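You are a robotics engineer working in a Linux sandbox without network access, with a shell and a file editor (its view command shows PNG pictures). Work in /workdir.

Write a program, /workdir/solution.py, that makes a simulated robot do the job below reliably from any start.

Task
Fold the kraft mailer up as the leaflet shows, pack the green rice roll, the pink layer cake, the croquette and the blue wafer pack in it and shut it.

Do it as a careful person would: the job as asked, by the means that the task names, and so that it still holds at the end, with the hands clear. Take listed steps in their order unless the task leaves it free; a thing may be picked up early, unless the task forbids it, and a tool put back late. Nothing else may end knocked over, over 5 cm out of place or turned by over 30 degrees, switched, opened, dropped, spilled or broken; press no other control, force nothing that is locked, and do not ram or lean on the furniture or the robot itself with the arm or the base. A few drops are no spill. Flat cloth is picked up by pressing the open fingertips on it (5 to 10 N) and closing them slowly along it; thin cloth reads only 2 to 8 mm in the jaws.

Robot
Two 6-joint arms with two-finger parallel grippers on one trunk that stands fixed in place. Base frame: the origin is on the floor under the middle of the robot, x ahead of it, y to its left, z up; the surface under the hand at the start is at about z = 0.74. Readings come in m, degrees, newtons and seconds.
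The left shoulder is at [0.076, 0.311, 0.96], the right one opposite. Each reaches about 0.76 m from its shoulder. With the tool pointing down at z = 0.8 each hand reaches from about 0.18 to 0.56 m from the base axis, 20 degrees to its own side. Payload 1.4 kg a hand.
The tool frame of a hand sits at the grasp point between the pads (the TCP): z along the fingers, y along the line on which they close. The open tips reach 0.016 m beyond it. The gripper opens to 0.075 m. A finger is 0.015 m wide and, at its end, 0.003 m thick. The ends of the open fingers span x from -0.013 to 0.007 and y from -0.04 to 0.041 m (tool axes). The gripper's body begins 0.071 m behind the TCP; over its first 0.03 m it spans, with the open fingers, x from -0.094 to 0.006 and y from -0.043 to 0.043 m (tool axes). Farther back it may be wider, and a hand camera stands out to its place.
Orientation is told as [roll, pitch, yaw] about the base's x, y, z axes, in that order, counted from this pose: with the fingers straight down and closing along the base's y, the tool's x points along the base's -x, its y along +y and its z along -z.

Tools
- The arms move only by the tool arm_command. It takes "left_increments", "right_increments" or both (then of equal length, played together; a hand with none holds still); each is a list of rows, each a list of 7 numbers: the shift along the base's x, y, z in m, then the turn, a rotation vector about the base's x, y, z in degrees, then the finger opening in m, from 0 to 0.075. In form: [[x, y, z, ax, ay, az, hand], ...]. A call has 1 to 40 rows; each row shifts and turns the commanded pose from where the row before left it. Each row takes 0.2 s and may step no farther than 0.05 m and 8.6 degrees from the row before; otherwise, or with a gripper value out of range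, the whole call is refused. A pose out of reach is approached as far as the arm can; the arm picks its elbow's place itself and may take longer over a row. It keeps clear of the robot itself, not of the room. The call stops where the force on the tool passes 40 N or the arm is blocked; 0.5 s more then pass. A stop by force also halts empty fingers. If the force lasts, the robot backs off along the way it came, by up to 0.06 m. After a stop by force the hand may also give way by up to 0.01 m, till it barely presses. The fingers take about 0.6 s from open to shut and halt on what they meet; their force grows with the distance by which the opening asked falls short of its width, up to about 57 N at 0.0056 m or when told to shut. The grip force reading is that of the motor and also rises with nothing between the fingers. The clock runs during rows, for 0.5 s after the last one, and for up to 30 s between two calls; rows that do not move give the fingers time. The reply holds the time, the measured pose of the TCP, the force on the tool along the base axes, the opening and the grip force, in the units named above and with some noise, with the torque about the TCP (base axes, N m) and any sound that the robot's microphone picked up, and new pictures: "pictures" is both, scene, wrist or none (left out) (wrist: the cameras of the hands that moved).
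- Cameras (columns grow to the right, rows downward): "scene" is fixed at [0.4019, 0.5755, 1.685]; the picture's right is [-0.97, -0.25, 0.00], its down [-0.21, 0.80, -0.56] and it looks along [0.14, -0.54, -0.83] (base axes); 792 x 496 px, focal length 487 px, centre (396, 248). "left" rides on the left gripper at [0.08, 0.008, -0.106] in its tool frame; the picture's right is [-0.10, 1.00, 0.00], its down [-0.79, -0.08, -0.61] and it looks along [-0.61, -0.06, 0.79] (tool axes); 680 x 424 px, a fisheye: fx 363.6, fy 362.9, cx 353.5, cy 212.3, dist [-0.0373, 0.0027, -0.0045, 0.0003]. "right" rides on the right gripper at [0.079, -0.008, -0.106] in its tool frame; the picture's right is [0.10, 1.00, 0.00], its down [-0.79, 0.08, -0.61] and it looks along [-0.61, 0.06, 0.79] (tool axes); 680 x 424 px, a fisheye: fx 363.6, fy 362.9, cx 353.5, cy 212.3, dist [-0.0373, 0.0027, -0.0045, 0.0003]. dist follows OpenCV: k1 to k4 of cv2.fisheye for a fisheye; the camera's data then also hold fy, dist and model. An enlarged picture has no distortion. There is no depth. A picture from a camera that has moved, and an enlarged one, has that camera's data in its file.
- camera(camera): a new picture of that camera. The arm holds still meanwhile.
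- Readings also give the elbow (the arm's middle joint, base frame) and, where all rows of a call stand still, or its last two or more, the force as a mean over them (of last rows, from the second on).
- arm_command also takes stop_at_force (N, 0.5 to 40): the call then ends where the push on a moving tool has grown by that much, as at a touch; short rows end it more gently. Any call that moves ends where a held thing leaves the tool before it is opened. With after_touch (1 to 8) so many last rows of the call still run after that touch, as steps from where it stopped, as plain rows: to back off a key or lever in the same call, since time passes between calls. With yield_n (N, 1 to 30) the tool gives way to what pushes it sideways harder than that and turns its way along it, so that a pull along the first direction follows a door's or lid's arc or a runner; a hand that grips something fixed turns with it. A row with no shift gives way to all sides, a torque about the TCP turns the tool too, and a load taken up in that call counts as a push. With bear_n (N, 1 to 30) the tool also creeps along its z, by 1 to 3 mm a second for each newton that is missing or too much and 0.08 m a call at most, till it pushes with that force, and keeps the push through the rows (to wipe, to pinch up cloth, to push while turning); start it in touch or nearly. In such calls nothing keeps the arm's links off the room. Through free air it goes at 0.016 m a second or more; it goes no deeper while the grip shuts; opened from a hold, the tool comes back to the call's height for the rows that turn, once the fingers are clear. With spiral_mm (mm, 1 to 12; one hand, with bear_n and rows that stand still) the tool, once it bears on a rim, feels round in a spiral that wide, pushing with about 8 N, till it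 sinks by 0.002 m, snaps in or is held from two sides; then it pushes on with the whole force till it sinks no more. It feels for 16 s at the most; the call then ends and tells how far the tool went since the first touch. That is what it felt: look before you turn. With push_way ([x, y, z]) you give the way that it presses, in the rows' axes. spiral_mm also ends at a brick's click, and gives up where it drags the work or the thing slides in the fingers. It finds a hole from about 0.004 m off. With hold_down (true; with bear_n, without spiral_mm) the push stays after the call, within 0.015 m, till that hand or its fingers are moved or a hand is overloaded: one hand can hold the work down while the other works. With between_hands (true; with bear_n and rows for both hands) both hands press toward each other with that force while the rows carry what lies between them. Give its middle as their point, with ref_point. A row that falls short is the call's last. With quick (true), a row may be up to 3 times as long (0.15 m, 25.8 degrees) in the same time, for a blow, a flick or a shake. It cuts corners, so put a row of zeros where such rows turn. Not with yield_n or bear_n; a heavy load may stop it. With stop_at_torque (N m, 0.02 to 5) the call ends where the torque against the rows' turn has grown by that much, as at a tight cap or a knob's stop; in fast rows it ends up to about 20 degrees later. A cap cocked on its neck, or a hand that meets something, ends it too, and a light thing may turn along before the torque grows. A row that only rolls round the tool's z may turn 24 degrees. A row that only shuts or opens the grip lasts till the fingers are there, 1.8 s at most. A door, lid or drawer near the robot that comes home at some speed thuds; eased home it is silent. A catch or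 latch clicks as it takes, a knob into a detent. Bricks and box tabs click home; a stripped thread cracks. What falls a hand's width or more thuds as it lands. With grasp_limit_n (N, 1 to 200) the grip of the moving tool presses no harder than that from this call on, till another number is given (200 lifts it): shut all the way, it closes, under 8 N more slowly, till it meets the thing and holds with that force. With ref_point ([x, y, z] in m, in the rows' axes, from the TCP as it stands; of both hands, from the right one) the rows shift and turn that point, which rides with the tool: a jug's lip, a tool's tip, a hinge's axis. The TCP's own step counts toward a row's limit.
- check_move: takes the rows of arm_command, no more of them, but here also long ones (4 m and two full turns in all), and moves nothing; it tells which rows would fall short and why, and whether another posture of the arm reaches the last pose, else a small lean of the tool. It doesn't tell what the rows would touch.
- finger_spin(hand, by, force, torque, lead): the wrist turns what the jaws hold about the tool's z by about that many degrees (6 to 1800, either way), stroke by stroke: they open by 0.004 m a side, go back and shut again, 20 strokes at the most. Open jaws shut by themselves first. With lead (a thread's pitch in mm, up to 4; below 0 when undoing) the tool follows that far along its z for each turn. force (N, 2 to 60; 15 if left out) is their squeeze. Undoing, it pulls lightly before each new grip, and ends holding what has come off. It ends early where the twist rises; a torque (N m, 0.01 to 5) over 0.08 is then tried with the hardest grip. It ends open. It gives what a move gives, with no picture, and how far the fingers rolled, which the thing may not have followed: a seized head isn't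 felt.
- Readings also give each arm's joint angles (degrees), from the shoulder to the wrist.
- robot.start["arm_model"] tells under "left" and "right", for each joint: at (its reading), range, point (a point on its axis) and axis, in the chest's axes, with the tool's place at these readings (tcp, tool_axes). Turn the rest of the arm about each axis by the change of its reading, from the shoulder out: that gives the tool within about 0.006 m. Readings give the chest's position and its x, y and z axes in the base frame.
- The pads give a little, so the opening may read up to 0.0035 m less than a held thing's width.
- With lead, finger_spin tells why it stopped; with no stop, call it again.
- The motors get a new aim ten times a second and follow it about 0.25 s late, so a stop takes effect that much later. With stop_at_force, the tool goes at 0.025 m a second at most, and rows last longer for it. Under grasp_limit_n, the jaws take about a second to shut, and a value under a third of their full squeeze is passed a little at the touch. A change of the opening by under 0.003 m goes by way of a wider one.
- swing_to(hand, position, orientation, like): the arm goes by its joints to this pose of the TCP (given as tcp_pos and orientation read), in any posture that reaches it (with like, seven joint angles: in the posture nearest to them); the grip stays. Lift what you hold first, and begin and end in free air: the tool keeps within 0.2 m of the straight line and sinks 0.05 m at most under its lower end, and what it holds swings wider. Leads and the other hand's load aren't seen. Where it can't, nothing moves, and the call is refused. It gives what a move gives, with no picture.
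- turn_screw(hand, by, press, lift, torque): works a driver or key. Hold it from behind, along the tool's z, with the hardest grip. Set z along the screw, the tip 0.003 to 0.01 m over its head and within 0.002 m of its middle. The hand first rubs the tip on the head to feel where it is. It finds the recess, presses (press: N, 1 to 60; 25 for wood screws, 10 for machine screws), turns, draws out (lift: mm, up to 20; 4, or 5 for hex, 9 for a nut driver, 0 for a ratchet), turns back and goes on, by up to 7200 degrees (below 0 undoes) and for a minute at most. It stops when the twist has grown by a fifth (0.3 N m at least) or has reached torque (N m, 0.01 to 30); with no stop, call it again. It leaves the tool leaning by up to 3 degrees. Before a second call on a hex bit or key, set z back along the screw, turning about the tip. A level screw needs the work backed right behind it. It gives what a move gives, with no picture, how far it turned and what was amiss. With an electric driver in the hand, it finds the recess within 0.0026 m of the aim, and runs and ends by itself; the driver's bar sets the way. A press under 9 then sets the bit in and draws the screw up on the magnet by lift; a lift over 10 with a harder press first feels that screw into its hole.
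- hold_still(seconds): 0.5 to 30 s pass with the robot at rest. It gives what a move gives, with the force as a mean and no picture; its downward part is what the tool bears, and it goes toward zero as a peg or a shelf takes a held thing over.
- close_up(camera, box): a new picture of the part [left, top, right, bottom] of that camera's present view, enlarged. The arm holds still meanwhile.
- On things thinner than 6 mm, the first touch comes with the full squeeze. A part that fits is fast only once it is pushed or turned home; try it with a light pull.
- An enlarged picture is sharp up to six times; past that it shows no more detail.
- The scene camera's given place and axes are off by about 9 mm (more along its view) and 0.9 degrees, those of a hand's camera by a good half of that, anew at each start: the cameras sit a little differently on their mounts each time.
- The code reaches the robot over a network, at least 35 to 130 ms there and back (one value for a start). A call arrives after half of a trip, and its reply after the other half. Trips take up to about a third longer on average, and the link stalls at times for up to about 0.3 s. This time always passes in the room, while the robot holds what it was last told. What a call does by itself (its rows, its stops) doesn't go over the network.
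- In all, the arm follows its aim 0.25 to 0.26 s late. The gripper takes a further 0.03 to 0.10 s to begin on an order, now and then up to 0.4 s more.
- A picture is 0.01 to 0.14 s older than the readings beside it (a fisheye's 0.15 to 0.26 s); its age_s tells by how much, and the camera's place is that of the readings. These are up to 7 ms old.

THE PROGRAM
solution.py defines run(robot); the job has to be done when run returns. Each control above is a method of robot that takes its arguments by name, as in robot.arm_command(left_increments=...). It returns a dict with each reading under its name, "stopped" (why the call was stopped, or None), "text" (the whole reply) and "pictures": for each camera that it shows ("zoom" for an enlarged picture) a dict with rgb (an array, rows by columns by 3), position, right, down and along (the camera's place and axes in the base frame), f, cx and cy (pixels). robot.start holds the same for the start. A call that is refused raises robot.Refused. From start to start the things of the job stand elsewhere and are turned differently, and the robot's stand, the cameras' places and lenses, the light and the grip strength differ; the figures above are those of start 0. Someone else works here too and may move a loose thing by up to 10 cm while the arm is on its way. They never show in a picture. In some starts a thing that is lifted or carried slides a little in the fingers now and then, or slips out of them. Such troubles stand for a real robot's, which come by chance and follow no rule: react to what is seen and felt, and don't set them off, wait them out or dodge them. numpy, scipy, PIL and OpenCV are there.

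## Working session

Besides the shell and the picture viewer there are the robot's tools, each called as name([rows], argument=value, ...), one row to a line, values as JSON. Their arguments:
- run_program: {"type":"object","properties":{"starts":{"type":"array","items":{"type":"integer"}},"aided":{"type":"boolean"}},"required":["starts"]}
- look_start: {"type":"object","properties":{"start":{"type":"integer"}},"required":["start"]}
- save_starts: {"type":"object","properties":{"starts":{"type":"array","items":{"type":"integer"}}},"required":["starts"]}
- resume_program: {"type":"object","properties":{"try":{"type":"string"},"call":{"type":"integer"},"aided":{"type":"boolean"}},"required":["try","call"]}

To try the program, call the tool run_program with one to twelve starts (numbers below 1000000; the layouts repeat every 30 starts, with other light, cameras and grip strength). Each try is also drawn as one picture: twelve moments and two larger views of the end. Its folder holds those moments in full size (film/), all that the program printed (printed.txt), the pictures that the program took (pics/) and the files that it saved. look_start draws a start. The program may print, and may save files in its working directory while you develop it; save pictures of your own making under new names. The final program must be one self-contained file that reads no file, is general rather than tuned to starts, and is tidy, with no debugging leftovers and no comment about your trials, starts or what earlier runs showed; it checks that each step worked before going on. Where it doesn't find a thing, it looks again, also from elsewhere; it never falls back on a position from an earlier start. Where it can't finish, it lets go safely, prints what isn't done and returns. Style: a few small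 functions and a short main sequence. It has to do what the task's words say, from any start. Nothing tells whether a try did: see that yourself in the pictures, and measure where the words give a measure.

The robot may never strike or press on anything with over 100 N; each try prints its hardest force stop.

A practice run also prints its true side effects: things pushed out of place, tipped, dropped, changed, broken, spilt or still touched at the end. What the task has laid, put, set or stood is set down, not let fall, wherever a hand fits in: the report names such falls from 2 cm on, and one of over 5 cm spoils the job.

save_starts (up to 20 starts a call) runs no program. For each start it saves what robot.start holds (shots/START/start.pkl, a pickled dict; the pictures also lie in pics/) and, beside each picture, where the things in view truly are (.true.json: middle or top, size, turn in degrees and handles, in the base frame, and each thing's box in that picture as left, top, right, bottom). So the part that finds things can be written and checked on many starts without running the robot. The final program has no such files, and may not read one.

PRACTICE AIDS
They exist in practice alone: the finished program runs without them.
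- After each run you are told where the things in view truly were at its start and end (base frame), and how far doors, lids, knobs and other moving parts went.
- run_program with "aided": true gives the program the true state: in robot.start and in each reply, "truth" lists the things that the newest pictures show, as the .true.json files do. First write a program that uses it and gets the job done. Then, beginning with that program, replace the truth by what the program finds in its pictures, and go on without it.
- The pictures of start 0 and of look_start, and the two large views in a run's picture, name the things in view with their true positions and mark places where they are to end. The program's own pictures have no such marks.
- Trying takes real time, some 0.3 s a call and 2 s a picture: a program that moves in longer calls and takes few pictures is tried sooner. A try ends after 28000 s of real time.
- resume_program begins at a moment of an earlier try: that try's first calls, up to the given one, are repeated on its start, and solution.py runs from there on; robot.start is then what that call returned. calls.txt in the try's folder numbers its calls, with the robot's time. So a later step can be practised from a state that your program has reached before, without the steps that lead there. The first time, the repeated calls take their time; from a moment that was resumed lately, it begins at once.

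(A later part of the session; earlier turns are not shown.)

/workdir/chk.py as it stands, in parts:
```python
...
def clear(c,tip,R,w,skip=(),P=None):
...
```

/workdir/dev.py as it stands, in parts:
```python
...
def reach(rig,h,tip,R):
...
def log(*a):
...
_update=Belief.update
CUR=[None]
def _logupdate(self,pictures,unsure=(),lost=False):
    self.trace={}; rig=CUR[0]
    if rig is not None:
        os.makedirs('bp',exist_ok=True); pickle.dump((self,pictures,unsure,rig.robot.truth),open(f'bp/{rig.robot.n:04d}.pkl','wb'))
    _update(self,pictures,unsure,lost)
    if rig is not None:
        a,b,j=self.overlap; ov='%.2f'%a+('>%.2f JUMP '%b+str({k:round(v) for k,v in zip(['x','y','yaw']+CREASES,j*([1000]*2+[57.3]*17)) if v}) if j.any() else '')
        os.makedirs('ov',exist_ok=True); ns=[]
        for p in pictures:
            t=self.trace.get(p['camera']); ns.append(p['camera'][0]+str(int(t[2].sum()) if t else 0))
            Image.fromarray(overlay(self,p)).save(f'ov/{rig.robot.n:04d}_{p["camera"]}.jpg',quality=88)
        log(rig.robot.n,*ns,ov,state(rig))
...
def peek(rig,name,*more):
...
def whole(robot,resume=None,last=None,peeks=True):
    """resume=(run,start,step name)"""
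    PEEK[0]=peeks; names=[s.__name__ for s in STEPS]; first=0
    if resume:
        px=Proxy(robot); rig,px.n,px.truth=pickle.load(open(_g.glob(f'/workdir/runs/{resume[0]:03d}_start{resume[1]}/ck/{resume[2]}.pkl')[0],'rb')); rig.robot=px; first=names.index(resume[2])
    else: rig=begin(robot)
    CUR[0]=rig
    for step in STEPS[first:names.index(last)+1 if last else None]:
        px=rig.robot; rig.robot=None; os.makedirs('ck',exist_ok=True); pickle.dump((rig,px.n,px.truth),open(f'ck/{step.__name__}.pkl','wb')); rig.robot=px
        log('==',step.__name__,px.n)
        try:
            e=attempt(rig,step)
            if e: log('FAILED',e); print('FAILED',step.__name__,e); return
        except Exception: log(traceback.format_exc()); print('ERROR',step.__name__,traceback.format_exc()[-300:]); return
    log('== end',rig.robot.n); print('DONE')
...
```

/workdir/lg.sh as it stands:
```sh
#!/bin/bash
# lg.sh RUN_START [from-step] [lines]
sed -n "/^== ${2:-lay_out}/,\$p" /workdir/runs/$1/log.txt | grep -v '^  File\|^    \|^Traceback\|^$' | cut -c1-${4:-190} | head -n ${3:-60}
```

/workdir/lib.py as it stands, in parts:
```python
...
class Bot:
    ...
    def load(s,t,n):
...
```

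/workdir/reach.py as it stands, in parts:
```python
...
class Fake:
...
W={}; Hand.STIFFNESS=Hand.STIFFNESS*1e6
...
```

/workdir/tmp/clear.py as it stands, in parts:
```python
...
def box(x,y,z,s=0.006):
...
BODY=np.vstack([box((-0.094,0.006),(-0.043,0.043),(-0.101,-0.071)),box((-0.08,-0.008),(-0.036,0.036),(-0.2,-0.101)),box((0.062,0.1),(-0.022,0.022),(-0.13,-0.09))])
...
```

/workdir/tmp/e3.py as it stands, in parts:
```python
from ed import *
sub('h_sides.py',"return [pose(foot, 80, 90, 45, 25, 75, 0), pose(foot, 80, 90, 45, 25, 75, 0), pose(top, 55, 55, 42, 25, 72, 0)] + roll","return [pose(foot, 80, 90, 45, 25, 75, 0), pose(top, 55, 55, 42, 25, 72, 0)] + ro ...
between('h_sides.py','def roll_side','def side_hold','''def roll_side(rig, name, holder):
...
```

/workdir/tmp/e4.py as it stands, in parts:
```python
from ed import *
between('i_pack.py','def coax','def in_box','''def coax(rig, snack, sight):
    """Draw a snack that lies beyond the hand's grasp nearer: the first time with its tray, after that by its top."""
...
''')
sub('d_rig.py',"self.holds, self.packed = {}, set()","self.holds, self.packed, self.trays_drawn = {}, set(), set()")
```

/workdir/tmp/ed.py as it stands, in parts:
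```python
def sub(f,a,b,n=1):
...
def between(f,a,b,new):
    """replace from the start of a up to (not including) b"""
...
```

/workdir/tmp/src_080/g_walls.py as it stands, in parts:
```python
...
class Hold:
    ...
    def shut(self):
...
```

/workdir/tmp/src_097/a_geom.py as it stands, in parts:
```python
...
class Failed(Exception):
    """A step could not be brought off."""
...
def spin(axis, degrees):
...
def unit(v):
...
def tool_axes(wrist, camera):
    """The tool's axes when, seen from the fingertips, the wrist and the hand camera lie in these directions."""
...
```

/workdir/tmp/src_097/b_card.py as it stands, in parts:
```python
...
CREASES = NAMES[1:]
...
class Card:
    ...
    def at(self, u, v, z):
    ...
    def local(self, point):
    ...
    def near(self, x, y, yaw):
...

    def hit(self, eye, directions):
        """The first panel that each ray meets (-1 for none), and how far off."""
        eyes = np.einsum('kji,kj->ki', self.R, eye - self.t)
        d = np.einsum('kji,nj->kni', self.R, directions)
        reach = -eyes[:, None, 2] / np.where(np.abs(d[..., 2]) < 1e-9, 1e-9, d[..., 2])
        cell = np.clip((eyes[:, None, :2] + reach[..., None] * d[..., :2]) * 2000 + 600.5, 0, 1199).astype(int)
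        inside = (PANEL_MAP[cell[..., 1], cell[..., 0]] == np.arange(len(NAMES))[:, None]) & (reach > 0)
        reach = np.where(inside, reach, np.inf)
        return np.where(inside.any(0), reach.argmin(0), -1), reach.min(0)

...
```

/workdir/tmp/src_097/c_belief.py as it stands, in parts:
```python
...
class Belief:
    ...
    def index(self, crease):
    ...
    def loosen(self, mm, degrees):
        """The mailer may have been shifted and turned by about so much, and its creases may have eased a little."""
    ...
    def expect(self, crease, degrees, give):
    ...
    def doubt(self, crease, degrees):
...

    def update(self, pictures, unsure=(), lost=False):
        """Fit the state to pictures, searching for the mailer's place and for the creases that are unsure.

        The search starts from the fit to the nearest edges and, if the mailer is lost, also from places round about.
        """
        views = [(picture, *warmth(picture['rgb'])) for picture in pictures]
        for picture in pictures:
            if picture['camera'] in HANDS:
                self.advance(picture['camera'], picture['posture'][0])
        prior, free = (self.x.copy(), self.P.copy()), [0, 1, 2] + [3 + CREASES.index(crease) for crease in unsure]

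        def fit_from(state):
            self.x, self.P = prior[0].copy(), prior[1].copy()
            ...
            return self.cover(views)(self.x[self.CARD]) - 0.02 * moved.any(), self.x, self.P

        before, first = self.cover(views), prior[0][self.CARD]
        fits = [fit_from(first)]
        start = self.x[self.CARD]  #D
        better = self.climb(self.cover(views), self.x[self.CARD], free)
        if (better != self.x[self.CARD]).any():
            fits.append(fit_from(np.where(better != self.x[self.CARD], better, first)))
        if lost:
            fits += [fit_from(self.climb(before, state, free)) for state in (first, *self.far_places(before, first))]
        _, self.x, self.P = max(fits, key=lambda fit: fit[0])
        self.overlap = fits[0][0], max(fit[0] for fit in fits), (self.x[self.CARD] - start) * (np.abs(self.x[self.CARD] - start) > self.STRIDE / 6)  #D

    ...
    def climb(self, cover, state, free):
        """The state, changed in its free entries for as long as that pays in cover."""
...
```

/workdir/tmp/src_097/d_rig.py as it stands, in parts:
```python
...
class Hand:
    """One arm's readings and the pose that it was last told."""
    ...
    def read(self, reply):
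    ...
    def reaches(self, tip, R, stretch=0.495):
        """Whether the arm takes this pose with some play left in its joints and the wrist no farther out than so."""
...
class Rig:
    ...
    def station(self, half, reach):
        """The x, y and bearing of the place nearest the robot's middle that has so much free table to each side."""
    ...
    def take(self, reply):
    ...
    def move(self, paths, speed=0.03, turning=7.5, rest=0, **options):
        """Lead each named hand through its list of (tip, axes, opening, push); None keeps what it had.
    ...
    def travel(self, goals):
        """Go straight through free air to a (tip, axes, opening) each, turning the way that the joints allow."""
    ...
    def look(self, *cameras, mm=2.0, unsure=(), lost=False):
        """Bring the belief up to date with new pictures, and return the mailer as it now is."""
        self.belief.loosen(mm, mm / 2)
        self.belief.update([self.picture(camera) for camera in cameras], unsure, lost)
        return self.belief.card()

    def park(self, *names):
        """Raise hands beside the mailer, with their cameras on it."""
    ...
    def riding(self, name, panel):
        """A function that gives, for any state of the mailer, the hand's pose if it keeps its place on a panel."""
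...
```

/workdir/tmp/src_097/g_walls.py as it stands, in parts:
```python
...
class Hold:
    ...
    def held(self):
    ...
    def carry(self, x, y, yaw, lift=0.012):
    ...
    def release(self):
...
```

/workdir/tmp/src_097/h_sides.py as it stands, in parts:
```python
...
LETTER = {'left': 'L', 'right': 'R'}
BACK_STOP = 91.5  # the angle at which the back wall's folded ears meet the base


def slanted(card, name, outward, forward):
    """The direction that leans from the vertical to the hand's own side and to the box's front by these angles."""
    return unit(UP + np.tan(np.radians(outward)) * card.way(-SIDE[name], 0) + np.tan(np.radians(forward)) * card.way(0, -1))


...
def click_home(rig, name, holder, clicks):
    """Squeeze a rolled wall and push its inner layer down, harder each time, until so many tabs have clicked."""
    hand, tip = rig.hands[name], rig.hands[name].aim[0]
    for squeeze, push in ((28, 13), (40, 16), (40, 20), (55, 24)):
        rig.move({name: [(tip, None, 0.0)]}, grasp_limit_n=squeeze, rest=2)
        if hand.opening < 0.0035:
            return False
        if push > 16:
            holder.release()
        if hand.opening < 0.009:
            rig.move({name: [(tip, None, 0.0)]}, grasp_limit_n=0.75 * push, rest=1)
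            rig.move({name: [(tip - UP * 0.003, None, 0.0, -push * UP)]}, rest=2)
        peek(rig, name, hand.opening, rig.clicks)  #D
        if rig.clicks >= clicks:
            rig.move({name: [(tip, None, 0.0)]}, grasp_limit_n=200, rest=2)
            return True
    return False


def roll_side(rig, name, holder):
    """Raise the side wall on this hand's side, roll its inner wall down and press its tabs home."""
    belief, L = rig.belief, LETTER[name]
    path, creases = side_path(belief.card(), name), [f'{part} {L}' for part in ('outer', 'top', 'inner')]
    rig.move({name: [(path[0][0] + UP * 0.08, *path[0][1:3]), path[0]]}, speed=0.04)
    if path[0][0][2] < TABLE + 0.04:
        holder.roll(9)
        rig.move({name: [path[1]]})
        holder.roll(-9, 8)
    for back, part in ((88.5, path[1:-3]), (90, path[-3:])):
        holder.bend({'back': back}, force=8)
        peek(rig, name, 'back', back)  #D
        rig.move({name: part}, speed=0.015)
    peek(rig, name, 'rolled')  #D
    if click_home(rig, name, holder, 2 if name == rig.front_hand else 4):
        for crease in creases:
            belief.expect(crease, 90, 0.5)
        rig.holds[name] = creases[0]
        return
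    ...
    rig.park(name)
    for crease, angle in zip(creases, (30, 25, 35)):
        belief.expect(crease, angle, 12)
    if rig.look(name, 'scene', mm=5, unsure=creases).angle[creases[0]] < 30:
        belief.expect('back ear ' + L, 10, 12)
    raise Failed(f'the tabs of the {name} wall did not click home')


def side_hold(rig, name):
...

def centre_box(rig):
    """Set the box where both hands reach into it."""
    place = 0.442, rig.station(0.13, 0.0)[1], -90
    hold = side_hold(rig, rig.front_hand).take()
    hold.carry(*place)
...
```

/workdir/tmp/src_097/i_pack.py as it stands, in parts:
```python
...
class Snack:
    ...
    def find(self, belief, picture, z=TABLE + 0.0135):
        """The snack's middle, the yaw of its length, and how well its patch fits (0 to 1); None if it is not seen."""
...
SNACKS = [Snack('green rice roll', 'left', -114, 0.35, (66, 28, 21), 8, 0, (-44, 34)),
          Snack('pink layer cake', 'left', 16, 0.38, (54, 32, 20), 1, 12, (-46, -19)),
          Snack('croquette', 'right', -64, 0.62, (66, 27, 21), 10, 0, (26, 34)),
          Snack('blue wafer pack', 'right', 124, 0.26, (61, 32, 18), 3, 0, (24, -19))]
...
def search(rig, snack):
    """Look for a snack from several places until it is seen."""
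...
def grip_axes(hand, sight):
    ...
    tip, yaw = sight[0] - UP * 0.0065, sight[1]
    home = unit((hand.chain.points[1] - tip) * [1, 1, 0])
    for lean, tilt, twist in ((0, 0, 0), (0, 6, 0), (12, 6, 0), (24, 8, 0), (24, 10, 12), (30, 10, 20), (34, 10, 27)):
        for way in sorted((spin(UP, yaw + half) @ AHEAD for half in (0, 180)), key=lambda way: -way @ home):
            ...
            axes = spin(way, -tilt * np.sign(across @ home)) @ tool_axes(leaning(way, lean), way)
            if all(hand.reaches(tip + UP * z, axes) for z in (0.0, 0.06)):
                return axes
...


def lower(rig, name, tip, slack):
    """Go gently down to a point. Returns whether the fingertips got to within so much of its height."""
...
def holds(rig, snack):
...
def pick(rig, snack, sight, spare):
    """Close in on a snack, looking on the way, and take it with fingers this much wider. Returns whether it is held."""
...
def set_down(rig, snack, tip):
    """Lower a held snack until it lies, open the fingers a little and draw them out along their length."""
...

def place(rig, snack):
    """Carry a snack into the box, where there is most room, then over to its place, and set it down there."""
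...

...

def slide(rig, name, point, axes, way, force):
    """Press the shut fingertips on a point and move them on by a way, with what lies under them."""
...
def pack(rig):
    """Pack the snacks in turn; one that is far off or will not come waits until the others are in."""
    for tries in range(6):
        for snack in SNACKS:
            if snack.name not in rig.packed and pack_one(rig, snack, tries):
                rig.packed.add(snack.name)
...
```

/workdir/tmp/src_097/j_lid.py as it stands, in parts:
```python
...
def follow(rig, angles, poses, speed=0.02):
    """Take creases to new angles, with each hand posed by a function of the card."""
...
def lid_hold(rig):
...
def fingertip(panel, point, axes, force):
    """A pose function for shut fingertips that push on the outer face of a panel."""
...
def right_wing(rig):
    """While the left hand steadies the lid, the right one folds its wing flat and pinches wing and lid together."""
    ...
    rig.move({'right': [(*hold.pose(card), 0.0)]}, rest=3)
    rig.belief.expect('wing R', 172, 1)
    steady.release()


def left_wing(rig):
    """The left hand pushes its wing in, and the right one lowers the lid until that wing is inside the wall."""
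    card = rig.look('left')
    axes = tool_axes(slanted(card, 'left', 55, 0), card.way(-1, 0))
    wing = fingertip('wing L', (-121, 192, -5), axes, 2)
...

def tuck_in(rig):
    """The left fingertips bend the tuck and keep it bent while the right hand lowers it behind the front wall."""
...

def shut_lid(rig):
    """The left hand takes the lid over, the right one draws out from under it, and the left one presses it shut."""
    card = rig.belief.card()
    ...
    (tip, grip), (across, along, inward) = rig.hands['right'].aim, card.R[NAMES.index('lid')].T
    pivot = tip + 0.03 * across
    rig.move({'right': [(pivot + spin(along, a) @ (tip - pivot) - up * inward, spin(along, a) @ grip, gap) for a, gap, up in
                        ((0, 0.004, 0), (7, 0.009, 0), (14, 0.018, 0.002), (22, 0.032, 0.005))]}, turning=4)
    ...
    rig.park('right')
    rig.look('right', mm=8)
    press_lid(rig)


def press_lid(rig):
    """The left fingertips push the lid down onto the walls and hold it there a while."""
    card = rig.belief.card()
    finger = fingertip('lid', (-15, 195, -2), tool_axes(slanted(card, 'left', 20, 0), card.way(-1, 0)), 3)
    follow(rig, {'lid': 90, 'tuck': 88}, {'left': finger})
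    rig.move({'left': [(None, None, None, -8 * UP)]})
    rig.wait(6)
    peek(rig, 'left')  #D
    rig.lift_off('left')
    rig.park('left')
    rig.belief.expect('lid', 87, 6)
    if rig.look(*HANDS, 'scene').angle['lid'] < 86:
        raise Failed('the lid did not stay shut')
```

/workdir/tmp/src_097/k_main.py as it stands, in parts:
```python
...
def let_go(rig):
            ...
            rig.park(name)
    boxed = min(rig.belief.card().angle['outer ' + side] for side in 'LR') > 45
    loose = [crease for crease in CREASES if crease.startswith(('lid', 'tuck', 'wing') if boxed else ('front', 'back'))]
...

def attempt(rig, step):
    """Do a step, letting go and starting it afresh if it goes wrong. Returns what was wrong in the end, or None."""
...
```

```bash
cd /workdir/tmp; cat > e1.py <<'E'
from ed import *
# clearance
sub('b_card.py','''    def hit(self, eye, directions):''','''    def clears(self, tip, axes, margin=0.012):
        """Whether the body and the camera of a gripper in this pose stay clear of the mailer."""
        rim = (self.rim()[0] - tip) @ axes
        return not (np.abs(rim - [0.003, 0, -0.16]) < np.array([0.097, 0.043, 0.073]) + margin).all(1).any()

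    def hit(self, eye, directions):''')
sub('i_pack.py','''    home = unit((hand.chain.points[1] - tip) * [1, 1, 0])
    for lean''','''    home, card = unit((hand.chain.points[1] - tip) * [1, 1, 0]), hand.belief.card()
    for lean''')
sub('i_pack.py','''if all(hand.reaches(tip + UP * z, axes) for z in (0.0, 0.06)):''','''if all(card.clears(tip + UP * z, axes) and hand.reaches(tip + UP * z, axes) for z in (0.0, 0.06)):''')
between('i_pack.py','def place(rig, snack):','def slide(','''def packing_pose(rig, snack, lean):
    """A function that gives the pose of the hand that holds a snack, at any place about the box."""
    def pose(u, v, z):
        card = rig.belief.card()
        wrist = slanted(card, snack.hand, lean, 21 if snack.slot[1] > 0 else 5)
        return card.at(u, v, z), tool_axes(wrist, card.way(-SIDE[snack.hand], 0)), None

    return pose


def lay_in(rig, snack, pose):
    """From over the box, lower a snack where there is most room, move it over to its place and set it down."""
    name, hand, belief, (u, v) = snack.hand, rig.hands[snack.hand], rig.belief, snack.slot
    for _ in range(4):
        if not holds(rig, snack):
            return
        rig.move({name: [pose(u, -18, 95)]})
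        picture = rig.picture(name)
        belief.loosen(8, 4)
        belief.update([picture])
        tip = hand.pose()[0]
        sight = snack.find(belief, picture, tip[2] + 0.0065)
        off = np.clip(1000 * (sight[0] - tip) @ belief.card().axes[:, 0] - 4 * SIDE[name], -20, 20) if sight else 0.0
        log('held', snack.name, round(hand.opening, 4), sight and (belief.card().local(sight[0]) - belief.card().local(tip), round(sight[1]), round(sight[2], 2)))  #D
        way_in = np.sign(u) * 44 - off, min(v, 16)
        rig.move({name: [pose(*way_in, 80)]})
        if all(lower(rig, name, pose(*way_in, z)[0], 0.008) for z in (46, 19)):
            rig.move({name: [pose(u - off, v, 19)]}, speed=0.008)
            set_down(rig, snack, pose(u - off, v, 8 if v > 0 else 4)[0])
            rig.move({name: [pose(u, -18, 100)]})
            return
    raise Failed(f'the {snack.name} would not go into the box')


def place(rig, snack):
    """Carry a snack low and wide of the lid's wing to the box and lay it in, or else back to where it lay."""
    name, hand, own = snack.hand, rig.hands[snack.hand], -SIDE[snack.hand]
    (tip, axes), card = hand.aim, rig.belief.card()
    pose = packing_pose(rig, snack, min(np.degrees(np.arcsin(-axes[2, 0])), 22))
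    wide = tip + card.way(own, 0) * max(260 - own * card.local(tip)[0], 0) / 1000
    way = [(tip, axes, None), (wide, axes, None), pose(own * 260, -40, 48)]
    try:
        for goal in way[1:]:
            rig.travel({name: goal})
        if not rig.look(*HANDS, mm=4).near(*box_place(rig)):
            raise Failed('the box has been moved')
        way += [pose(own * 180, -20, 48), pose(own * 160, -20, 95)]
        rig.move({name: way[3:]})
        lay_in(rig, snack, pose)
    except Failed:
        if holds(rig, snack):
            rig.move({name: [(np.maximum(hand.aim[0], [0, -1, way[-1][0][2]]), None, None)]})
            for goal in way[::-1]:
                rig.travel({name: goal})
            set_down(rig, snack, tip - UP * 0.04)
        raise


''')
sub('i_pack.py','''    for tries in range(6):
        for snack in SNACKS:
            if snack.name not in rig.packed and''','''    centre_box(rig)
    for tries in range(6):
        for snack in SNACKS:
            if snack.name not in rig.packed and''')
between('h_sides.py','def centre_box(rig):',None,'''def box_place(rig):
    return 0.442, np.clip(rig.station(0.17, 0.0)[1], -0.05, 0.05), -90


def centre_box(rig):
    """Set the box where both hands reach into it, unless it stands there and is free."""
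    hold = side_hold(rig, rig.front_hand)
    if not hold.held():
        card = rig.look(*HANDS, mm=4)
        if card.near(*box_place(rig)):
            return
        hold = side_hold(rig, 'left' if card.origin[1] > box_place(rig)[1] else 'right')
    hold.take().carry(*box_place(rig))
    hold.release()
    rig.park(*HANDS)
    if not rig.look(*HANDS, 'scene', mm=5).near(*box_place(rig)):
        raise Failed('the box could not be set in place')
''')
E
python e1.py
cat > packtest.py <<'E'
import sys,json,glob; sys.path.insert(0,'/workdir'); sys.argv=[sys.argv[0],'[]','1']+sys.argv[1:]
import reach; from reach import *
dev.peek=lambda *a:None
C2={}
_row=Hand.row
def row(self,tip,R,opening,push):
    c=self.belief.card()
    if abs(c.local(tip)[0])>150:
        P=np.einsum('nij,nj->ni',c.R[DP],DENSE)+c.t[DP]; d=cKDTree(P).query(tip-TIP*R[:,2]+BODY@R.T)[0].min(); C2[NOW[0]]=min(C2.get(NOW[0],1),d)
    return _row(self,tip,R,opening,push)
Hand.row=row; reach.CARDCHECK=False
for k in (map(int,sys.argv[3:]) if sys.argv[3:] else range(30)):
    T={}; trays=[]
    for f in glob.glob(f'/workdir/shots/{k}/pics/*.true.json'):
        for t in json.load(open(f))['things']:
            T[t['name']]=t
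            if t['name']=='snack tray': trays.append(t)
    ed={}
    for t in trays:
        P=np.array(t['centre'])+np.mgrid[-0.075:0.075:16j,-0.1:0.1:21j,0:0:1j].reshape(3,-1).T@spin(UP,t['yaw']).T; s=np.sign(t['centre'][1]); ed[s]=s*np.min(s*P[P[:,0]<0.62,1],initial=0.4)
    f=Fake(); f.w=0.028; rig=Rig(f); f.rig=rig; rig.room=(ed.get(-1,-0.4),ed.get(1,0.4)); W.clear(); C2.clear(); b=rig.belief
    x,y,yaw=box_place(rig); b.x[54:57]=x,y,np.radians(yaw)
    for c in CREASES:
        if not c.startswith(('lid','tuck','wing')): b.expect(c,90,1)
    NOW[0]='pre'; rig.park(*HANDS); out=[]
    for s in SNACKS:
        if s.name not in T: out.append('?'); continue
        sight=(np.array(T[s.name]['centre']),T[s.name]['yaw'],1.0); dev.spot=lambda *a:sight
        NOW[0]='s'+s.name[0]; search(rig,s); NOW[0]='k'+s.name[0]
        if not pick(rig,s,sight,0.03): out.append(s.name[0]+' FAR'); continue
        NOW[0]='c'+s.name[0]; dev.lay_in=lambda *a:None; place(rig,s); NOW[0]='x'; rig.park(s.hand)
    print(k,'y %.3f'%y,out,{k:round(1000*d) for k,d in C2.items() if d<0.02 and k!='x'},{k:'%.3f %.3f'%tuple(w[:2]) for k,w in W.items() if w[0]>0.004 or w[1]>0.499})
E
time python packtest.py
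```

```text
0 y 0.000 [] {} {}
1 y 0.000 [] {} {}
2 y 0.000 [] {} {}
3 y 0.000 [] {} {}
4 y 0.000 [] {} {}
5 y 0.000 [] {} {}
6 y 0.000 [] {} {}
7 y 0.000 [] {} {}
8 y -0.050 [] {} {}
9 y 0.000 [] {} {}
10 y 0.000 [] {} {}
11 y 0.000 [] {} {}
12 y 0.000 [] {} {}
13 y 0.000 [] {} {}
14 y 0.000 [] {} {}
15 y 0.000 [] {} {}
16 y 0.000 [] {} {}
17 y 0.000 [] {} {}
18 y 0.000 [] {} {}
19 y 0.000 [] {} {}
20 y 0.000 [] {} {}
21 y 0.000 ['c FAR'] {} {}
22 y 0.000 [] {} {}
23 y 0.000 ['c FAR', 'b FAR'] {} {}
24 y 0.000 [] {} {}
25 y -0.050 [] {'kg': 19} {}
26 y 0.000 [] {} {}
27 y -0.036 [] {} {}
28 y 0.000 [] {} {}
29 y 0.000 ['b FAR'] {} {}
real	1m52.907s
user	1m51.658s
sys	0m1.264s
```

```bash
cd /workdir/tmp; cat > e2.py <<'E'
from ed import *
between('j_lid.py','def tuck_in(rig):','def shut_lid','''def push_tuck(rig, axes, stages):
    """Go through stages of lid angle, tuck angle and lever: the right hand leads the lid, the left one the tuck."""
    belief, left, k, keep = rig.belief, rig.hands['left'], NAMES.index('tuck'), rig.riding('right', 'lid')
    force = left.push @ belief.card().R[k]
    for lid, tuck, lever in stages:
        belief.expect('lid', lid, 3)
        belief.expect('tuck', tuck, 6)
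        card = belief.card()
        goal = card.on('tuck', -5, 233.8 + lever, -3)
        for _ in range(3):
            push = card.R[k] @ force
            rig.move({'left': [(goal, axes, 0.0, push)], 'right': [(*keep(card), -push * [1, 1, 0.7])]})
            short = (goal - left.pose()[0]) @ card.R[k] * [0, 1, 1]
            force = np.clip(force + 200 * short, [0, -4, 0], [0, 4, 12])
            if np.linalg.norm(short) < 0.004:
                break
    peek(rig, 'left', force)  #D
    return rig.look(*HANDS, mm=6)


def tuck_in(rig):
    """The left fingertips bend the tuck and keep it bent while the right hand lowers it behind the front wall."""
    belief, left = rig.belief, rig.hands['left']
    for more in (0, 4, 8):
        card = belief.card()
        axes = tool_axes(slanted(card, 'left', 25, 28), card.way(-1, 0))
        rig.travel({'left': (card.at(-130, -30, 210), axes, 0.0)})
        card = rig.look(*HANDS, unsure=['tuck'])
        first = min(card.angle['tuck'], 40)
        belief.expect('tuck', first, 6)
        rig.move({'left': [(belief.card().on('tuck', -5, 280, off), axes, 0.0) for off in (-35, -10)]})
        push_tuck(rig, axes, [(card.angle['lid'], tuck, min(47, 70 - 0.29 * tuck)) for tuck in np.arange(first + 10, 115, 10)])
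        push_tuck(rig, axes, [(46, 117 + more, 36), (52, 118 + more, 36)])
        card = push_tuck(rig, axes, [(58, 116 + more, 36), (64, 112 + more, 36), (72, 105, 36)])
        inside = card.local(left.pose()[0])[1] > -61
        log('finger', card.local(left.pose()[0]))  #D
        rig.move({'left': [(card.on('tuck', -5, 264, -25), None, None), (card.at(-20, -85, 135), None, None)],
                  'right': [(None, None, None)]})
        belief.expect('tuck', 100, 5)
        if rig.look('left', guesses=[{'tuck': 60}]).angle['tuck'] > 80 and inside:
            return
        follow(rig, {'lid': 45, 'tuck': 60}, {'right': rig.riding('right', 'lid')})
    raise Failed('the tuck would not go in behind the front wall')


''')
sub('j_lid.py',"""    card = rig.look('left')
    finger = fingertip('lid', (-15, 195, -2), axes, 3)""","""    card = rig.look('left')
    finger = fingertip('lid', (-15, 195, -2), axes, 3)""")
sub('j_lid.py',"""    if rig.look(*HANDS, 'scene').angle['lid'] < 86:""","""    card = rig.look(*HANDS, 'scene', mm=6, guesses=[{'lid': 63, 'tuck': 35}, {'lid': 72, 'tuck': 100}])
    if card.angle['lid'] < 83 or card.angle['tuck'] < 70:""")
sub('j_lid.py',"""rig.belief.expect('lid', 87, 6)""","""rig.belief.expect('lid', 89, 3)""")
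sub('d_rig.py',"unsure=(), lost=False):","unsure=(), guesses=(), lost=False):")
sub('d_rig.py',"unsure, lost)","unsure, guesses, lost)")
sub('c_belief.py',"unsure=(), lost=False):","unsure=(), guesses=(), lost=False):")
sub('c_belief.py',"""        The search starts from the fit to the nearest edges and, if the mailer is lost, also from places round about.
""","""        The search starts from the fit to the nearest edges, from each guess at other crease angles and,
        if the mailer is lost, from places round about.
""")
sub('c_belief.py',"""        if lost:
            fits +=""","""        for guess in guesses:
            state = np.r_[first[:3], [np.radians(guess[c]) if c in guess else a for c, a in zip(CREASES, first[3:])]]
            fits.append(fit_from(self.climb(before, state, free)))
        if lost:
            fits +=""")
sub('dev.py',"def _logupdate(self,pictures,unsure=(),lost=False):","def _logupdate(self,pictures,unsure=(),guesses=(),lost=False):")
sub('dev.py',"_update(self,pictures,unsure,lost)","_update(self,pictures,unsure,guesses,lost)")
E
python e2.py; cat refit.py; ls ../runs/097_start52/bp | tail -3;  ls ../runs/097_start53/bp | tail -12 | tr '\n' ' '; ../lg.sh 097_start53 shut_lid 12 170
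```

```text
"""replay saved looks; prints score and errors against the truth"""
import sys,re,glob,time; sys.path.insert(0,'/workdir')
import dev
from dev import *
def cases(pat,lo,hi):
    for d in sorted(glob.glob(f'/workdir/runs/{pat}_start*')):
        try: L=open(d+'/log.txt').read().split('\n')
        except FileNotFoundError: continue
        step=''
        for l in L:
            if l.startswith('=='): step=l.split()[1]
            m=re.match(r'(\d+) (?:[lrs]\d+ )+(-?[\d.]+)(?:>([\d.]+))?',l)
            if m and lo<=float(m[2])<hi and step not in('look_round','lay_out') and os.path.exists(f'{d}/bp/{int(m[1]):04d}.pkl'): yield d,int(m[1]),step,l
def replay(d,n):
    b,pics,unsure,T=pickle.load(open(f'{d}/bp/{n:04d}.pkl','rb'))
    if not hasattr(b,'table_edge'): b.table_edge=0.2
    t=time.time(); dev._update(b,pics,unsure,len(unsure)>3); t=time.time()-t
    c=b.card(); m=T['kraft mailer']; A={TRUE[k]:v['now'] for k,v in T.items() if 'now' in v}
    views=[(p,*warmth(p['rgb'])) for p in pics]; b.better_overlap(views,[]) if False else None
    err={k:round(c.angle[k]-A[k]) for k in unsure if k in A and abs(c.angle[k]-A[k])>8}
    return '%s%s T-E(%.0f,%.0f,%.0f) %s %.1fs'%(''.join(p['camera'][0] for p in pics),' %.2f'%b.overlap[1],*(np.array(m['centre'][:2])-c.origin[:2])*1000,wrap(m['yaw']-c.yaw),err or '',t),b,pics
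if __name__=='__main__':
    for pat in sys.argv[1].split(','):
        for d,n,step,l in cases(pat,float(sys.argv[2]),float(sys.argv[3])):
            print(d[-11:].replace('start',''),n,step[:9],'|',re.search(r'[\d.]+(>[\d.]+)? (?=JUMP|E)',l)[0],re.search(r'T-E\(.*?\)|$',l)[0],'|',replay(d,n)[0])
0486.pkl
0494.pkl
0504.pkl
0497.pkl 0505.pkl 0515.pkl 0525.pkl 0528.pkl 0536.pkl 0546.pkl 0556.pkl 0559.pkl 0567.pkl 0577.pkl 0587.pkl == shut_lid 494
497 l86 1.00 E(420,-51,-84) T-E(-13,2,-1) front 87/90 tuck 99/100
501 peek E(420,-51,-84) T-E(-13,2,-1) wR 130/172 | tip [-16. -17.  89.] aim [-15. -13.  89.] F [3. 3. 2.]
505 r160 0.99 E(418,-47,-85) T-E(-11,-2,-0) wR 103/100
509 peek E(418,-47,-85) T-E(-11,-2,-0) lid 91/90 tuck 89/88 | tip [-15. -20.  62.] aim [-15. -18.  63.] F [ 0. -0.  9.]
515 l201 r126 s87 0.69 E(416,-45,-84)
RETRY shut_lid the lid did not stay shut
525 l207 r133 s84 0.70 E(416,-45,-84)
528 l99 0.98 E(416,-46,-84)
532 peek E(416,-46,-84) | tip [-21. -24.  62.] aim [-15. -18.  70.] F [0. 2. 3.]
  MISS 532 right 0.017 [ 26.  13.  83.  88. 111. -64.]
536 r176 0.99 E(417,-46,-85)
```

```bash
cd /workdir/tmp; cat > e3.py <<'E'
from ed import *
sub('j_lid.py',"""    rig.belief.expect('wing R', 172, 1)
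    steady.release()
""","""    if not 0.0015 < rig.hands['right'].opening < 0.007:
        raise Failed('the right wing could not be folded')
    rig.belief.expect('wing R', 172, 1)
    rig.holds['right'] = 'lid'
    steady.release()
""")
sub('j_lid.py',"""    card = rig.look('left')
    axes = tool_axes(slanted(card, 'left', 55, 0)""","""    if not lid_hold(rig).held():
        right_wing(rig)
    card = rig.look('left')
    axes = tool_axes(slanted(card, 'left', 55, 0)""")
sub('j_lid.py',"""    belief, left = rig.belief, rig.hands['left']
    for more""","""    belief, left = rig.belief, rig.hands['left']
    if not lid_hold(rig).held():
        left_wing(rig)
    for more""")
sub('j_lid.py','''def shut_lid(rig):
    """The left hand takes the lid over, the right one draws out from under it, and the left one presses it shut."""''','''def hand_over(rig):
    """The left hand takes the lid over, and the right one draws out from under it."""''')
sub('j_lid.py',"""    rig.look('right', mm=8)
    press_lid(rig)


def press_lid(rig):
    \"\"\"The left fingertips push the lid down onto the walls and hold it there a while.\"\"\"
    card = rig.belief.card()
    finger = fingertip('lid', (-15, 195, -2), tool_axes(slanted(card, 'left', 20, 0), card.way(-1, 0)), 3)
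""","""    rig.look('right', mm=8)


def shut_lid(rig):
    \"\"\"The left fingertips push the lid down onto the walls and hold it there a while.\"\"\"
    card = rig.belief.card()
    axes = tool_axes(slanted(card, 'left', 20, 0), card.way(-1, 0))
    if lid_hold(rig).held():
        hand_over(rig, axes)
    elif card.angle['tuck'] < 70:
        raise Failed('the tuck is outside the front wall')
    else:
        rig.travel({'left': (card.on('lid', -15, 195, -40), axes, 0.0)})
    finger = fingertip('lid', (-15, 195, -2), axes, 3)
""")
sub('j_lid.py',"def hand_over(rig):","def hand_over(rig, axes):")
sub('j_lid.py',"""    card = rig.belief.card()
    axes = tool_axes(slanted(card, 'left', 20, 0), card.way(-1, 0))
    rig.move({'left': [(card.on('lid', -15, 195, -40), axes, 0.0)]})""","""    rig.move({'left': [(rig.belief.card().on('lid', -15, 195, -40), axes, 0.0)]})""")
sub('j_lid.py',"""    pivot = tip + 0.03 * across
""","""    pivot, rig.holds['right'] = tip + 0.03 * across, None
""")
between('k_main.py',"    boxed = min(","def attempt",'''    card = rig.belief.card()
    unrolled = [side for side in 'LR' if card.angle['outer ' + side] < 45]
    loose = [crease for crease in CREASES if crease.startswith(('front', 'back') if unrolled else ('lid', 'tuck', 'wing'))]
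    guesses = [dict(zip(side_creases(side), angles)) for side in unrolled for angles in (SPRUNG, (90, 90, 90))]
    for crease in loose:
        rig.belief.doubt(crease, 4)
    rig.look(*HANDS, 'scene', mm=8, unsure=loose, guesses=guesses, lost=True)


''')
sub('h_sides.py',"""BACK_STOP = 91.5  # the angle at which the back wall's folded ears meet the base
""","""BACK_STOP = 91.5  # the angle at which the back wall's folded ears meet the base
SPRUNG = (30, 25, 35)  # the angles to which the creases of a side wall go back if its tabs do not hold


def side_creases(letter):
    return [f'{part} {letter}' for part in ('outer', 'top', 'inner')]
""")
sub('h_sides.py',"[f'{part} {L}' for part in ('outer', 'top', 'inner')]","side_creases(L)")
sub('h_sides.py',"zip(creases, (30, 25, 35))","zip(creases, SPRUNG)")
sub('h_sides.py',"""    if rig.look(name, 'scene', mm=5, unsure=creases).angle""","""    if rig.look(name, 'scene', mm=5, unsure=creases, guesses=[dict.fromkeys(creases, 90)]).angle""")
sub('h_sides.py',"""        rig.move({name: [(tip, None, 0.0)]}, grasp_limit_n=squeeze, rest=2)
        if hand.opening < 0.0035:""","""        with suppress(Failed):
            rig.move({name: [(tip, None, 0.0)]}, grasp_limit_n=squeeze, rest=2)
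        if hand.opening < 0.0035:""")
E
python e3.py; cat > t.py <<'E'
import sys,glob,time; sys.path.insert(0,'/workdir')
import dev
from dev import *
for s,n in ((52,504),(53,515),(51,0),(55,0),(34,0),(59,0)):
    d=f'/workdir/runs/097_start{s}'; f=f'{d}/bp/{n:04d}.pkl' if n else sorted(glob.glob(d+'/bp/*'))[-1]
    b,pics,unsure,T=pickle.load(open(f,'rb')); b.expect('lid',89,3); b.expect('tuck',88,4)
    dev._update(b,pics,(),[{'lid': 63, 'tuck': 35}, {'lid': 72, 'tuck': 100}]); c=b.card()
    print(s,f[-8:],np.round(b.overlap[:2],2).tolist(),round(c.angle['lid']),round(c.angle['tuck']),T['lid']['now'],T['tuck flap']['now'])
E
python t.py; grep -h -B3 '== left_wing' ../runs/097*/log.txt | head -0; for s in 51 55 34 53 52 59; do n=$(grep '== left_wing' ../runs/097_start$s/log.txt | cut -d' ' -f3); (cd ..; python rr.py 097_start$s right $n $n | grep -o ' w .*'); done
```

```text
52 0504.pkl [0.47, 0.69] 61 39 64.3 30.8
53 0515.pkl [0.69, 0.69] 87 88 90.3 89.2
51 0489.pkl [0.68, 0.68] 89 89 90.9 88.6
55 0475.pkl [0.73, 0.73] 90 86 91.5 88.0
34 0479.pkl [0.67, 0.67] 90 88 90.8 88.7
59 0536.pkl [0.67, 0.8] 66 35 62.4 39.3
 w 0.0039 54.4  
 w 0.0046 56.7  
 w 0.0048 58.8  
 w 0.004 56.6  
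 w 0.004 59.6  
 w 0.0042 55.1  
```

```bash
cd /workdir/tmp; cat > e4.py <<'E'
from ed import *
sub('dev.py',"""first=names.index(resume[2])
""","""first=names.index(resume[2])
    if resume and resume[2] in('left_wing','tuck_in','shut_lid'): rig.holds['right']='lid'
    if resume: pass
""")
sub('j_lid.py',"""guesses=[{'lid': 63, 'tuck': 35}, {'lid': 72, 'tuck': 100}])
    if card.angle['lid'] < 83 or card.angle['tuck'] < 70:""","""guesses=[{'lid': 63, 'tuck': 35}, {'lid': 72, 'tuck': 100}, {'wing L': 55}])
    if card.angle['lid'] < 83 or min(card.angle['tuck'], card.angle['wing L']) < 70:""")
E
python e4.py; cat > /workdir/res.sh <<'E'
#!/bin/bash
# res.sh RUN step [last]  -> solution.py resumes that run at that step
cat > /workdir/solution.py <<F
import sys; sys.path.insert(0,'/workdir')
from dev import *
def run(robot): whole(robot,($1,int(os.getcwd().split('start')[-1]),'$2'),${3:+'$3'})
F
grep -H "== $2 " /workdir/runs/$(printf %03d $1)_*/log.txt | sed 's/.*runs.//; s/.log.txt:==//' | tr '\n' ';'
E
chmod +x /workdir/res.sh; /workdir/res.sh 97 tuck_in; cat /workdir/solution.py
```

```text
097_start34 tuck_in 418;097_start51 tuck_in 430;097_start52 tuck_in 444;097_start53 tuck_in 458;097_start55 tuck_in 417;097_start59 tuck_in 433;import sys; sys.path.insert(0,'/workdir')
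from dev import *
def run(robot): whole(robot,(97,int(os.getcwd().split('start')[-1]),'tuck_in'),)
```

resume_program(try="097_start59", call=433, aided=true)

```text
start 59: the program ran to its end; ended at 716 s after 61 calls; force stops 0; side effects: none; picture: runs/098_start59/film.png
truly, at the start (base frame, m): kraft mailer middle [0.375, -0.038, 0.741], turned -103.0 degrees; green rice roll middle [0.408, 0.37, 0.754], turned 106.0 degrees; kraft mailer inside top [0.379, -0.039, 0.742], turned -103.0 degrees; pink layer cake middle [0.33, 0.353, 0.754], turned 97.0 degrees; croquette middle [0.596, -0.406, 0.754], turned -125.0 degrees; blue wafer pack middle [0.664, -0.449, 0.753], turned -116.0 degrees; kraft mailer right wall top middle [0.34, -0.191, 0.741], turned to 0.0 degrees (shut 90.0, open 0.0); kraft mailer right outer wall middle [0.348, -0.158, 0.741], turned to -0.0 degrees (shut 90.0, open 0.0); kraft mailer left front ear middle [0.315, 0.093, 0.741], turned to -0.0 degrees (shut 90.0, open 0.0); kraft mailer right inner wall middle [0.333, -0.223, 0.741], turned to 0.0 degrees (shut 90.0, open 0.0); kraft mailer right back ear middle [0.435, -0.17, 0.741], turned to 0.0 degrees (shut 90.0, open 0.0); kraft mailer right front ear middle [0.264, -0.131, 0.741], turned to -0.0 degrees (shut 90.0, open 0.0); kraft mailer left wall top middle [0.41, 0.114, 0.741], turned to 0.0 degrees (shut 90.0, open 0.0); kraft mailer left outer wall middle [0.402, 0.082, 0.741], turned to -0.0 degrees (shut 90.0, open 0.0); kraft mailer left inner wall middle [0.417, 0.146, 0.741], turned to 0.0 degrees (shut 90.0, open 0.0); kraft mailer front wall middle [0.289, -0.019, 0.741], turned to 0.0 degrees (shut 90.0, open 0.0)
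truly, at the end (base frame, m): kraft mailer right wall top middle [0.441, -0.075, 0.803], turned to 87.4 degrees (shut 90.0, open 0.0); snack tray middle [0.369, 0.361, 0.745], turned 102.0 degrees; kraft mailer left wall top middle [0.45, 0.104, 0.803], turned to 86.8 degrees (shut 90.0, open 0.0); kraft mailer right front ear middle [0.405, -0.073, 0.773], turned to 89.7 degrees (shut 90.0, open 0.0); kraft mailer left front ear middle [0.415, 0.106, 0.773], turned to 89.8 degrees (shut 90.0, open 0.0); kraft mailer right outer wall middle [0.44, -0.077, 0.772], turned to 89.6 degrees (shut 90.0, open 0.0); kraft mailer right inner wall middle [0.441, -0.072, 0.773], turned to 91.9 degrees (shut 90.0, open 0.0); kraft mailer left outer wall middle [0.451, 0.107, 0.772], turned to 89.6 degrees (shut 90.0, open 0.0); kraft mailer left inner wall middle [0.45, 0.102, 0.773], turned to 92.6 degrees (shut 90.0, open 0.0); kraft mailer lid middle [0.445, 0.015, 0.801], turned to 90.9 degrees (shut 90.0, open 0.0); kraft mailer front wall middle [0.384, 0.018, 0.771], turned to 84.1 degrees (shut 90.0, open 0.0); kraft mailer tuck flap middle [0.389, 0.018, 0.771], turned to 88.6 degrees (shut 90.0, open 0.0); snack tray middle [0.645, -0.432, 0.745], turned -122.0 degrees
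truly, parts that move: kraft mailer right wall top turns from 90 (shut) to 0 (open) degrees: 0 at the start, -0.2 to 88.1 on the way, 87.4 at the end; kraft mailer right outer wall turns from 90 (shut) to 0 (open) degrees: -0 at the start, -0.1 to 89.8 on the way, 89.6 at the end; kraft mailer left front ear turns from 90 (shut) to 0 (open) degrees: -0 at the start, -80.9 to 168.4 on the way, 89.8 at the end; kraft mailer right inner wall turns from 90 (shut) to 0 (open) degrees: 0 at the start, -0.1 to 107.8 on the way, 91.9 at the end; kraft mailer right back ear turns from 90 (shut) to 0 (open) degrees: 0 at the start, -10.9 to 172 on the way, 89.6 at the end; kraft mailer right front ear turns from 90 (shut) to 0 (open) degrees: -0 at the start, -80.9 to 168.8 on the way, 89.7 at the end; kraft mailer left wall top turns from 90 (shut) to 0 (open) degrees: 0 at the start, -0.1 to 87.8 on the way, 86.8 at the end; kraft mailer left outer wall turns from 90 (shut) to 0 (open) degrees: -0 at the start, -0 to 90.3 on the way, 89.6 at the end
DONE
```

```bash
cd /workdir; ./lg.sh 098_start59 tuck_in 24 200
```

```text
== tuck_in 433
437 l176 r99 0.99 E(446,18,-93) T-E(-2,1,0) tilt2 lid 45/44 wL 88/88
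455 peek E(446,18,-93) T-E(4,-2,-1) lid 47/44 tuck 94/110 | tip [ -4. -45. 109.] aim [ -5. -42. 110.] F [-1. -3.  0.] [ 0.  -1.8  1.4]
457 l131 r106 1.00 E(451,16,-93) T-E(-1,-0,-1) tuck 94/110
461 peek E(451,16,-93) T-E(-1,-2,-1) lid 52/52 tuck 113/118 | tip [ -6. -45.  94.] aim [ -5. -44.  95.] F [ 1. -1.  1.] [ 0.  -1.3  1.6]
463 l136 r87 1.00 E(452,14,-94) T-E(-2,-0,-0)
468 peek E(452,14,-94) T-E(-2,-0,-0) lid 72/72 tuck 106/105 | tip [ -7. -57.  59.] aim [ -5. -57.  58.] F [-0. -1.  2.] [ 0.  -1.4  1.6]
470 l75 r34 1.00 E(450,14,-93) T-E(0,0,-1)
finger [ -9.2 -53.9  58.9]
473 l28 1.00 E(446,13,-92) T-E(-0,2,-1) tuck 98/100
== shut_lid 473
476 l124 0.99 E(447,13,-93) T-E(-1,2,0)
480 peek E(447,13,-93) T-E(-1,2,0) lid 77/73 wR 142/172 | tip [-15. -18.  81.] aim [-15. -16.  84.] F [1. 2. 4.]
484 r89 0.72 E(446,15,-94) T-E(0,-0,1) wR 103/100
488 peek E(446,15,-94) T-E(0,-0,1) lid 91/90 tuck 88/88 | tip [-14. -20.  61.] aim [-15. -19.  62.] F [-0. -0. 10.]
494 l165 r116 s115 0.66 E(446,17,-93)
== end 494
```

```bash
cd /workdir; cat > tmp/track.py <<'E'
"""track.py run crease... : true angle whenever it changes by 1.5"""
import sys,pickle,glob,re
d='/workdir/runs/'+sys.argv[1]; steps=[(int(m[2]),m[1]) for m in re.finditer(r'== (\w+) (\d+)',open(d+'/log.txt').read())]
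for name in sys.argv[2:]:
    last=None; out=[]; st0=None
    for f in sorted(glob.glob(d+'/rec/*.pkl')):
        r=pickle.load(open(f,'rb')); n=int(f[-8:-4])
        for t in r.get('truth') or []:
            if t['name']=='kraft mailer '+name and r.get('pictures') and (last is None or abs(t['now']-last)>1.5):
                st=[s for k,s in steps if k<n][-1]; last=t['now']; out.append((f'{st}:' if st!=st0 else '')+f'{last:.0f}@{n}'); st0=st
    print(sys.argv[1],name,*out[-9:])
E
for s in 098_start59 097_start51 097_start55 097_start34 097_start53; do python tmp/track.py $s 'front wall' 'back wall'; done
```

```text
098_start59 front wall tuck_in:85@436
098_start59 back wall tuck_in:91@436
097_start51 front wall 77@106 raise_front:48@116 88@122 164@129 first_ears:98@138 90@143 first_side:92@194 pack:90@357 shut_lid:84@471
097_start51 back wall 82@94 turn_round:80@98 76@106 raise_front:74@116 first_ears:59@147 second_ears:40@174 first_side:52@187 92@194 90@201
097_start55 front wall 30@100 turn_round:78@122 raise_front:49@132 89@138 164@145 first_ears:98@154 90@159 pack:88@334 85@392
097_start55 back wall raise_back:6@100 143@104 83@110 turn_round:78@122 first_ears:58@163 60@170 second_ears:53@190 first_side:92@210 90@217
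097_start34 front wall 30@91 turn_round:78@113 raise_front:49@123 89@129 164@136 first_ears:98@145 90@150 pack:86@393 shut_lid:84@461
097_start34 back wall 82@101 turn_round:76@113 first_ears:58@154 60@161 second_ears:40@181 first_side:51@194 92@201 90@208 second_side:91@232
097_start53 front wall 28@92 turn_round:78@114 raise_front:49@124 88@130 164@137 first_ears:98@146 90@151 pack:88@421 shut_lid:86@505
097_start53 back wall 83@102 turn_round:79@114 raise_front:70@137 first_ears:43@155 56@162 second_ears:40@182 first_side:51@195 92@202 90@209
```

resume_program(try="097_start52", call=444, aided=true)

```text
start 52: the program ran to its end; ended at 715 s after 65 calls; force stops 0; side effects: none; picture: runs/099_start52/film.png
truly, at the start (base frame, m): kraft mailer middle [0.468, 0.099, 0.741], turned -78.0 degrees; green rice roll middle [0.594, 0.393, 0.754], turned -104.0 degrees; kraft mailer inside top [0.472, 0.1, 0.742], turned -78.0 degrees; pink layer cake middle [0.67, 0.368, 0.754], turned -113.0 degrees; croquette middle [0.533, -0.3, 0.754], turned 156.0 degrees; blue wafer pack middle [0.504, -0.375, 0.753], turned 165.0 degrees; kraft mailer right front ear middle [0.405, -0.031, 0.741], turned to -0.0 degrees (shut 90.0, open 0.0); kraft mailer left front ear middle [0.359, 0.195, 0.741], turned to -0.0 degrees (shut 90.0, open 0.0); kraft mailer right wall top middle [0.499, -0.054, 0.741], turned to 0.0 degrees (shut 90.0, open 0.0); kraft mailer right inner wall middle [0.506, -0.086, 0.741], turned to 0.0 degrees (shut 90.0, open 0.0); kraft mailer front wall middle [0.381, 0.082, 0.741], turned to 0.0 degrees (shut 90.0, open 0.0); kraft mailer right outer wall middle [0.493, -0.021, 0.741], turned to -0.0 degrees (shut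 90.0, open 0.0); kraft mailer left outer wall middle [0.444, 0.22, 0.741], turned to -0.0 degrees (shut 90.0, open 0.0); kraft mailer left wall top middle [0.437, 0.253, 0.741], turned to 0.0 degrees (shut 90.0, open 0.0); kraft mailer left inner wall middle [0.43, 0.285, 0.741], turned to 0.0 degrees (shut 90.0, open 0.0); kraft mailer right back ear middle [0.577, 0.004, 0.741], turned to 0.0 degrees (shut 90.0, open 0.0)
truly, at the end (base frame, m): kraft mailer left wall top middle [0.46, 0.095, 0.803], turned to 88.7 degrees (shut 90.0, open 0.0); kraft mailer right wall top middle [0.479, -0.084, 0.803], turned to 88.4 degrees (shut 90.0, open 0.0); kraft mailer right front ear middle [0.445, -0.087, 0.772], turned to 89.5 degrees (shut 90.0, open 0.0); kraft mailer left outer wall middle [0.46, 0.097, 0.772], turned to 89.6 degrees (shut 90.0, open 0.0); kraft mailer left inner wall middle [0.46, 0.092, 0.773], turned to 90.6 degrees (shut 90.0, open 0.0); kraft mailer right outer wall middle [0.48, -0.086, 0.772], turned to 89.6 degrees (shut 90.0, open 0.0); kraft mailer right inner wall middle [0.479, -0.081, 0.773], turned to 91.1 degrees (shut 90.0, open 0.0); snack tray middle [0.519, -0.337, 0.745], turned 158.0 degrees; kraft mailer lid middle [0.47, 0.006, 0.801], turned to 91.2 degrees (shut 90.0, open 0.0); kraft mailer front wall middle [0.41, -0.001, 0.772], turned to 85.8 degrees (shut 90.0, open 0.0); kraft mailer tuck flap middle [0.414, 0.0, 0.771], turned to 88.4 degrees (shut 90.0, open 0.0); snack tray middle [0.634, 0.379, 0.745], turned -108.0 degrees
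truly, parts that move: kraft mailer right front ear turns from 90 (shut) to 0 (open) degrees: -0 at the start, -80.3 to 168.5 on the way, 89.5 at the end; kraft mailer left front ear turns from 90 (shut) to 0 (open) degrees: -0 at the start, -77.2 to 168.9 on the way, 89.6 at the end; kraft mailer right wall top turns from 90 (shut) to 0 (open) degrees: 0 at the start, 0 to 95.1 on the way, 88.4 at the end; kraft mailer right inner wall turns from 90 (shut) to 0 (open) degrees: 0 at the start, 0 to 107.2 on the way, 91.1 at the end; kraft mailer front wall turns from 90 (shut) to 0 (open) degrees: 0 at the start, 0 to 164.4 on the way, 85.8 at the end; kraft mailer right outer wall turns from 90 (shut) to 0 (open) degrees: -0 at the start, -0 to 90.1 on the way, 89.6 at the end; kraft mailer left outer wall turns from 90 (shut) to 0 (open) degrees: -0 at the start, -0.1 to 90.4 on the way, 89.6 at the end; kraft mailer left wall top turns from 90 (shut) to 0 (open) degrees: 0 at the start, -0.1 to 90.6 on the way, 88.7 at the end
DONE
```

```bash
cd /workdir; ./lg.sh 099_start52 tuck_in 24 150; ./res.sh 97 first_side
```

```text
== tuck_in 444
448 l185 r122 0.98 E(465,-4,-87) T-E(2,14,2) tilt3 lid 41/44
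470 peek E(465,-4,-87) T-E(7,13,1) tilt2 tuck 105/109 wL 88/88 | tip [ -5. -41. 112.] aim [ -5. -40. 113.] F [-1. -3. -0.] [ 0.  -1.9  1.3]
472 l84 r145 1.00 E(470,-4,-87) T-E(2,13,1) tilt2 tuck 105/112
476 peek E(470,-4,-87) T-E(2,13,1) tilt2 lid 51/52 tuck 122/118 | tip [ -5. -39. 101.] aim [ -5. -41.  98.] F [ 0. -1.  1.] [ 0.  -0.8  1.2]
478 l125 r96 0.86 E(471,-4,-88) T-E(1,13,2) tilt2
483 peek E(471,-4,-88) T-E(2,11,3) tilt1 lid 72/72 tuck 111/105 | tip [ -5. -55.  62.] aim [ -5. -55.  62.] F [-0. -0.  1.] [ 0.  -0.7  0.7]
485 l83 r34 1.00 E(471,-5,-87) T-E(2,12,2) tilt1
finger [ -6.9 -53.7  62.7]
488 l69 1.00 E(466,-8,-86) T-E(4,16,2) tilt1 front 86/90 tuck 100/100
== shut_lid 488
491 l122 1.00 E(465,-6,-85) T-E(5,14,1) tilt1
495 peek E(465,-6,-85) T-E(5,12,2) lid 76/73 wR 133/172 | tip [-17. -17.  82.] aim [-15. -15.  85.] F [2. 3. 2.]
499 r145 0.64 E(470,0,-85) T-E(0,6,1) wR 103/100
503 peek E(470,0,-85) lid 91/90 tuck 88/88 | tip [-14. -22.  59.] aim [-15. -19.  62.] F [ 2.  1. 10.]
509 l177 r187 s121 0.54 E(467,-1,-85)
== end 509
097_start30 first_side 185;097_start34 first_side 191;097_start35 first_side 185;097_start47 first_side 183;097_start51 first_side 184;097_start52 first_side 193;097_start53 first_side 192;097_start55 first_side 200;097_start57 first_side 182;097_start59 first_side 182;
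```

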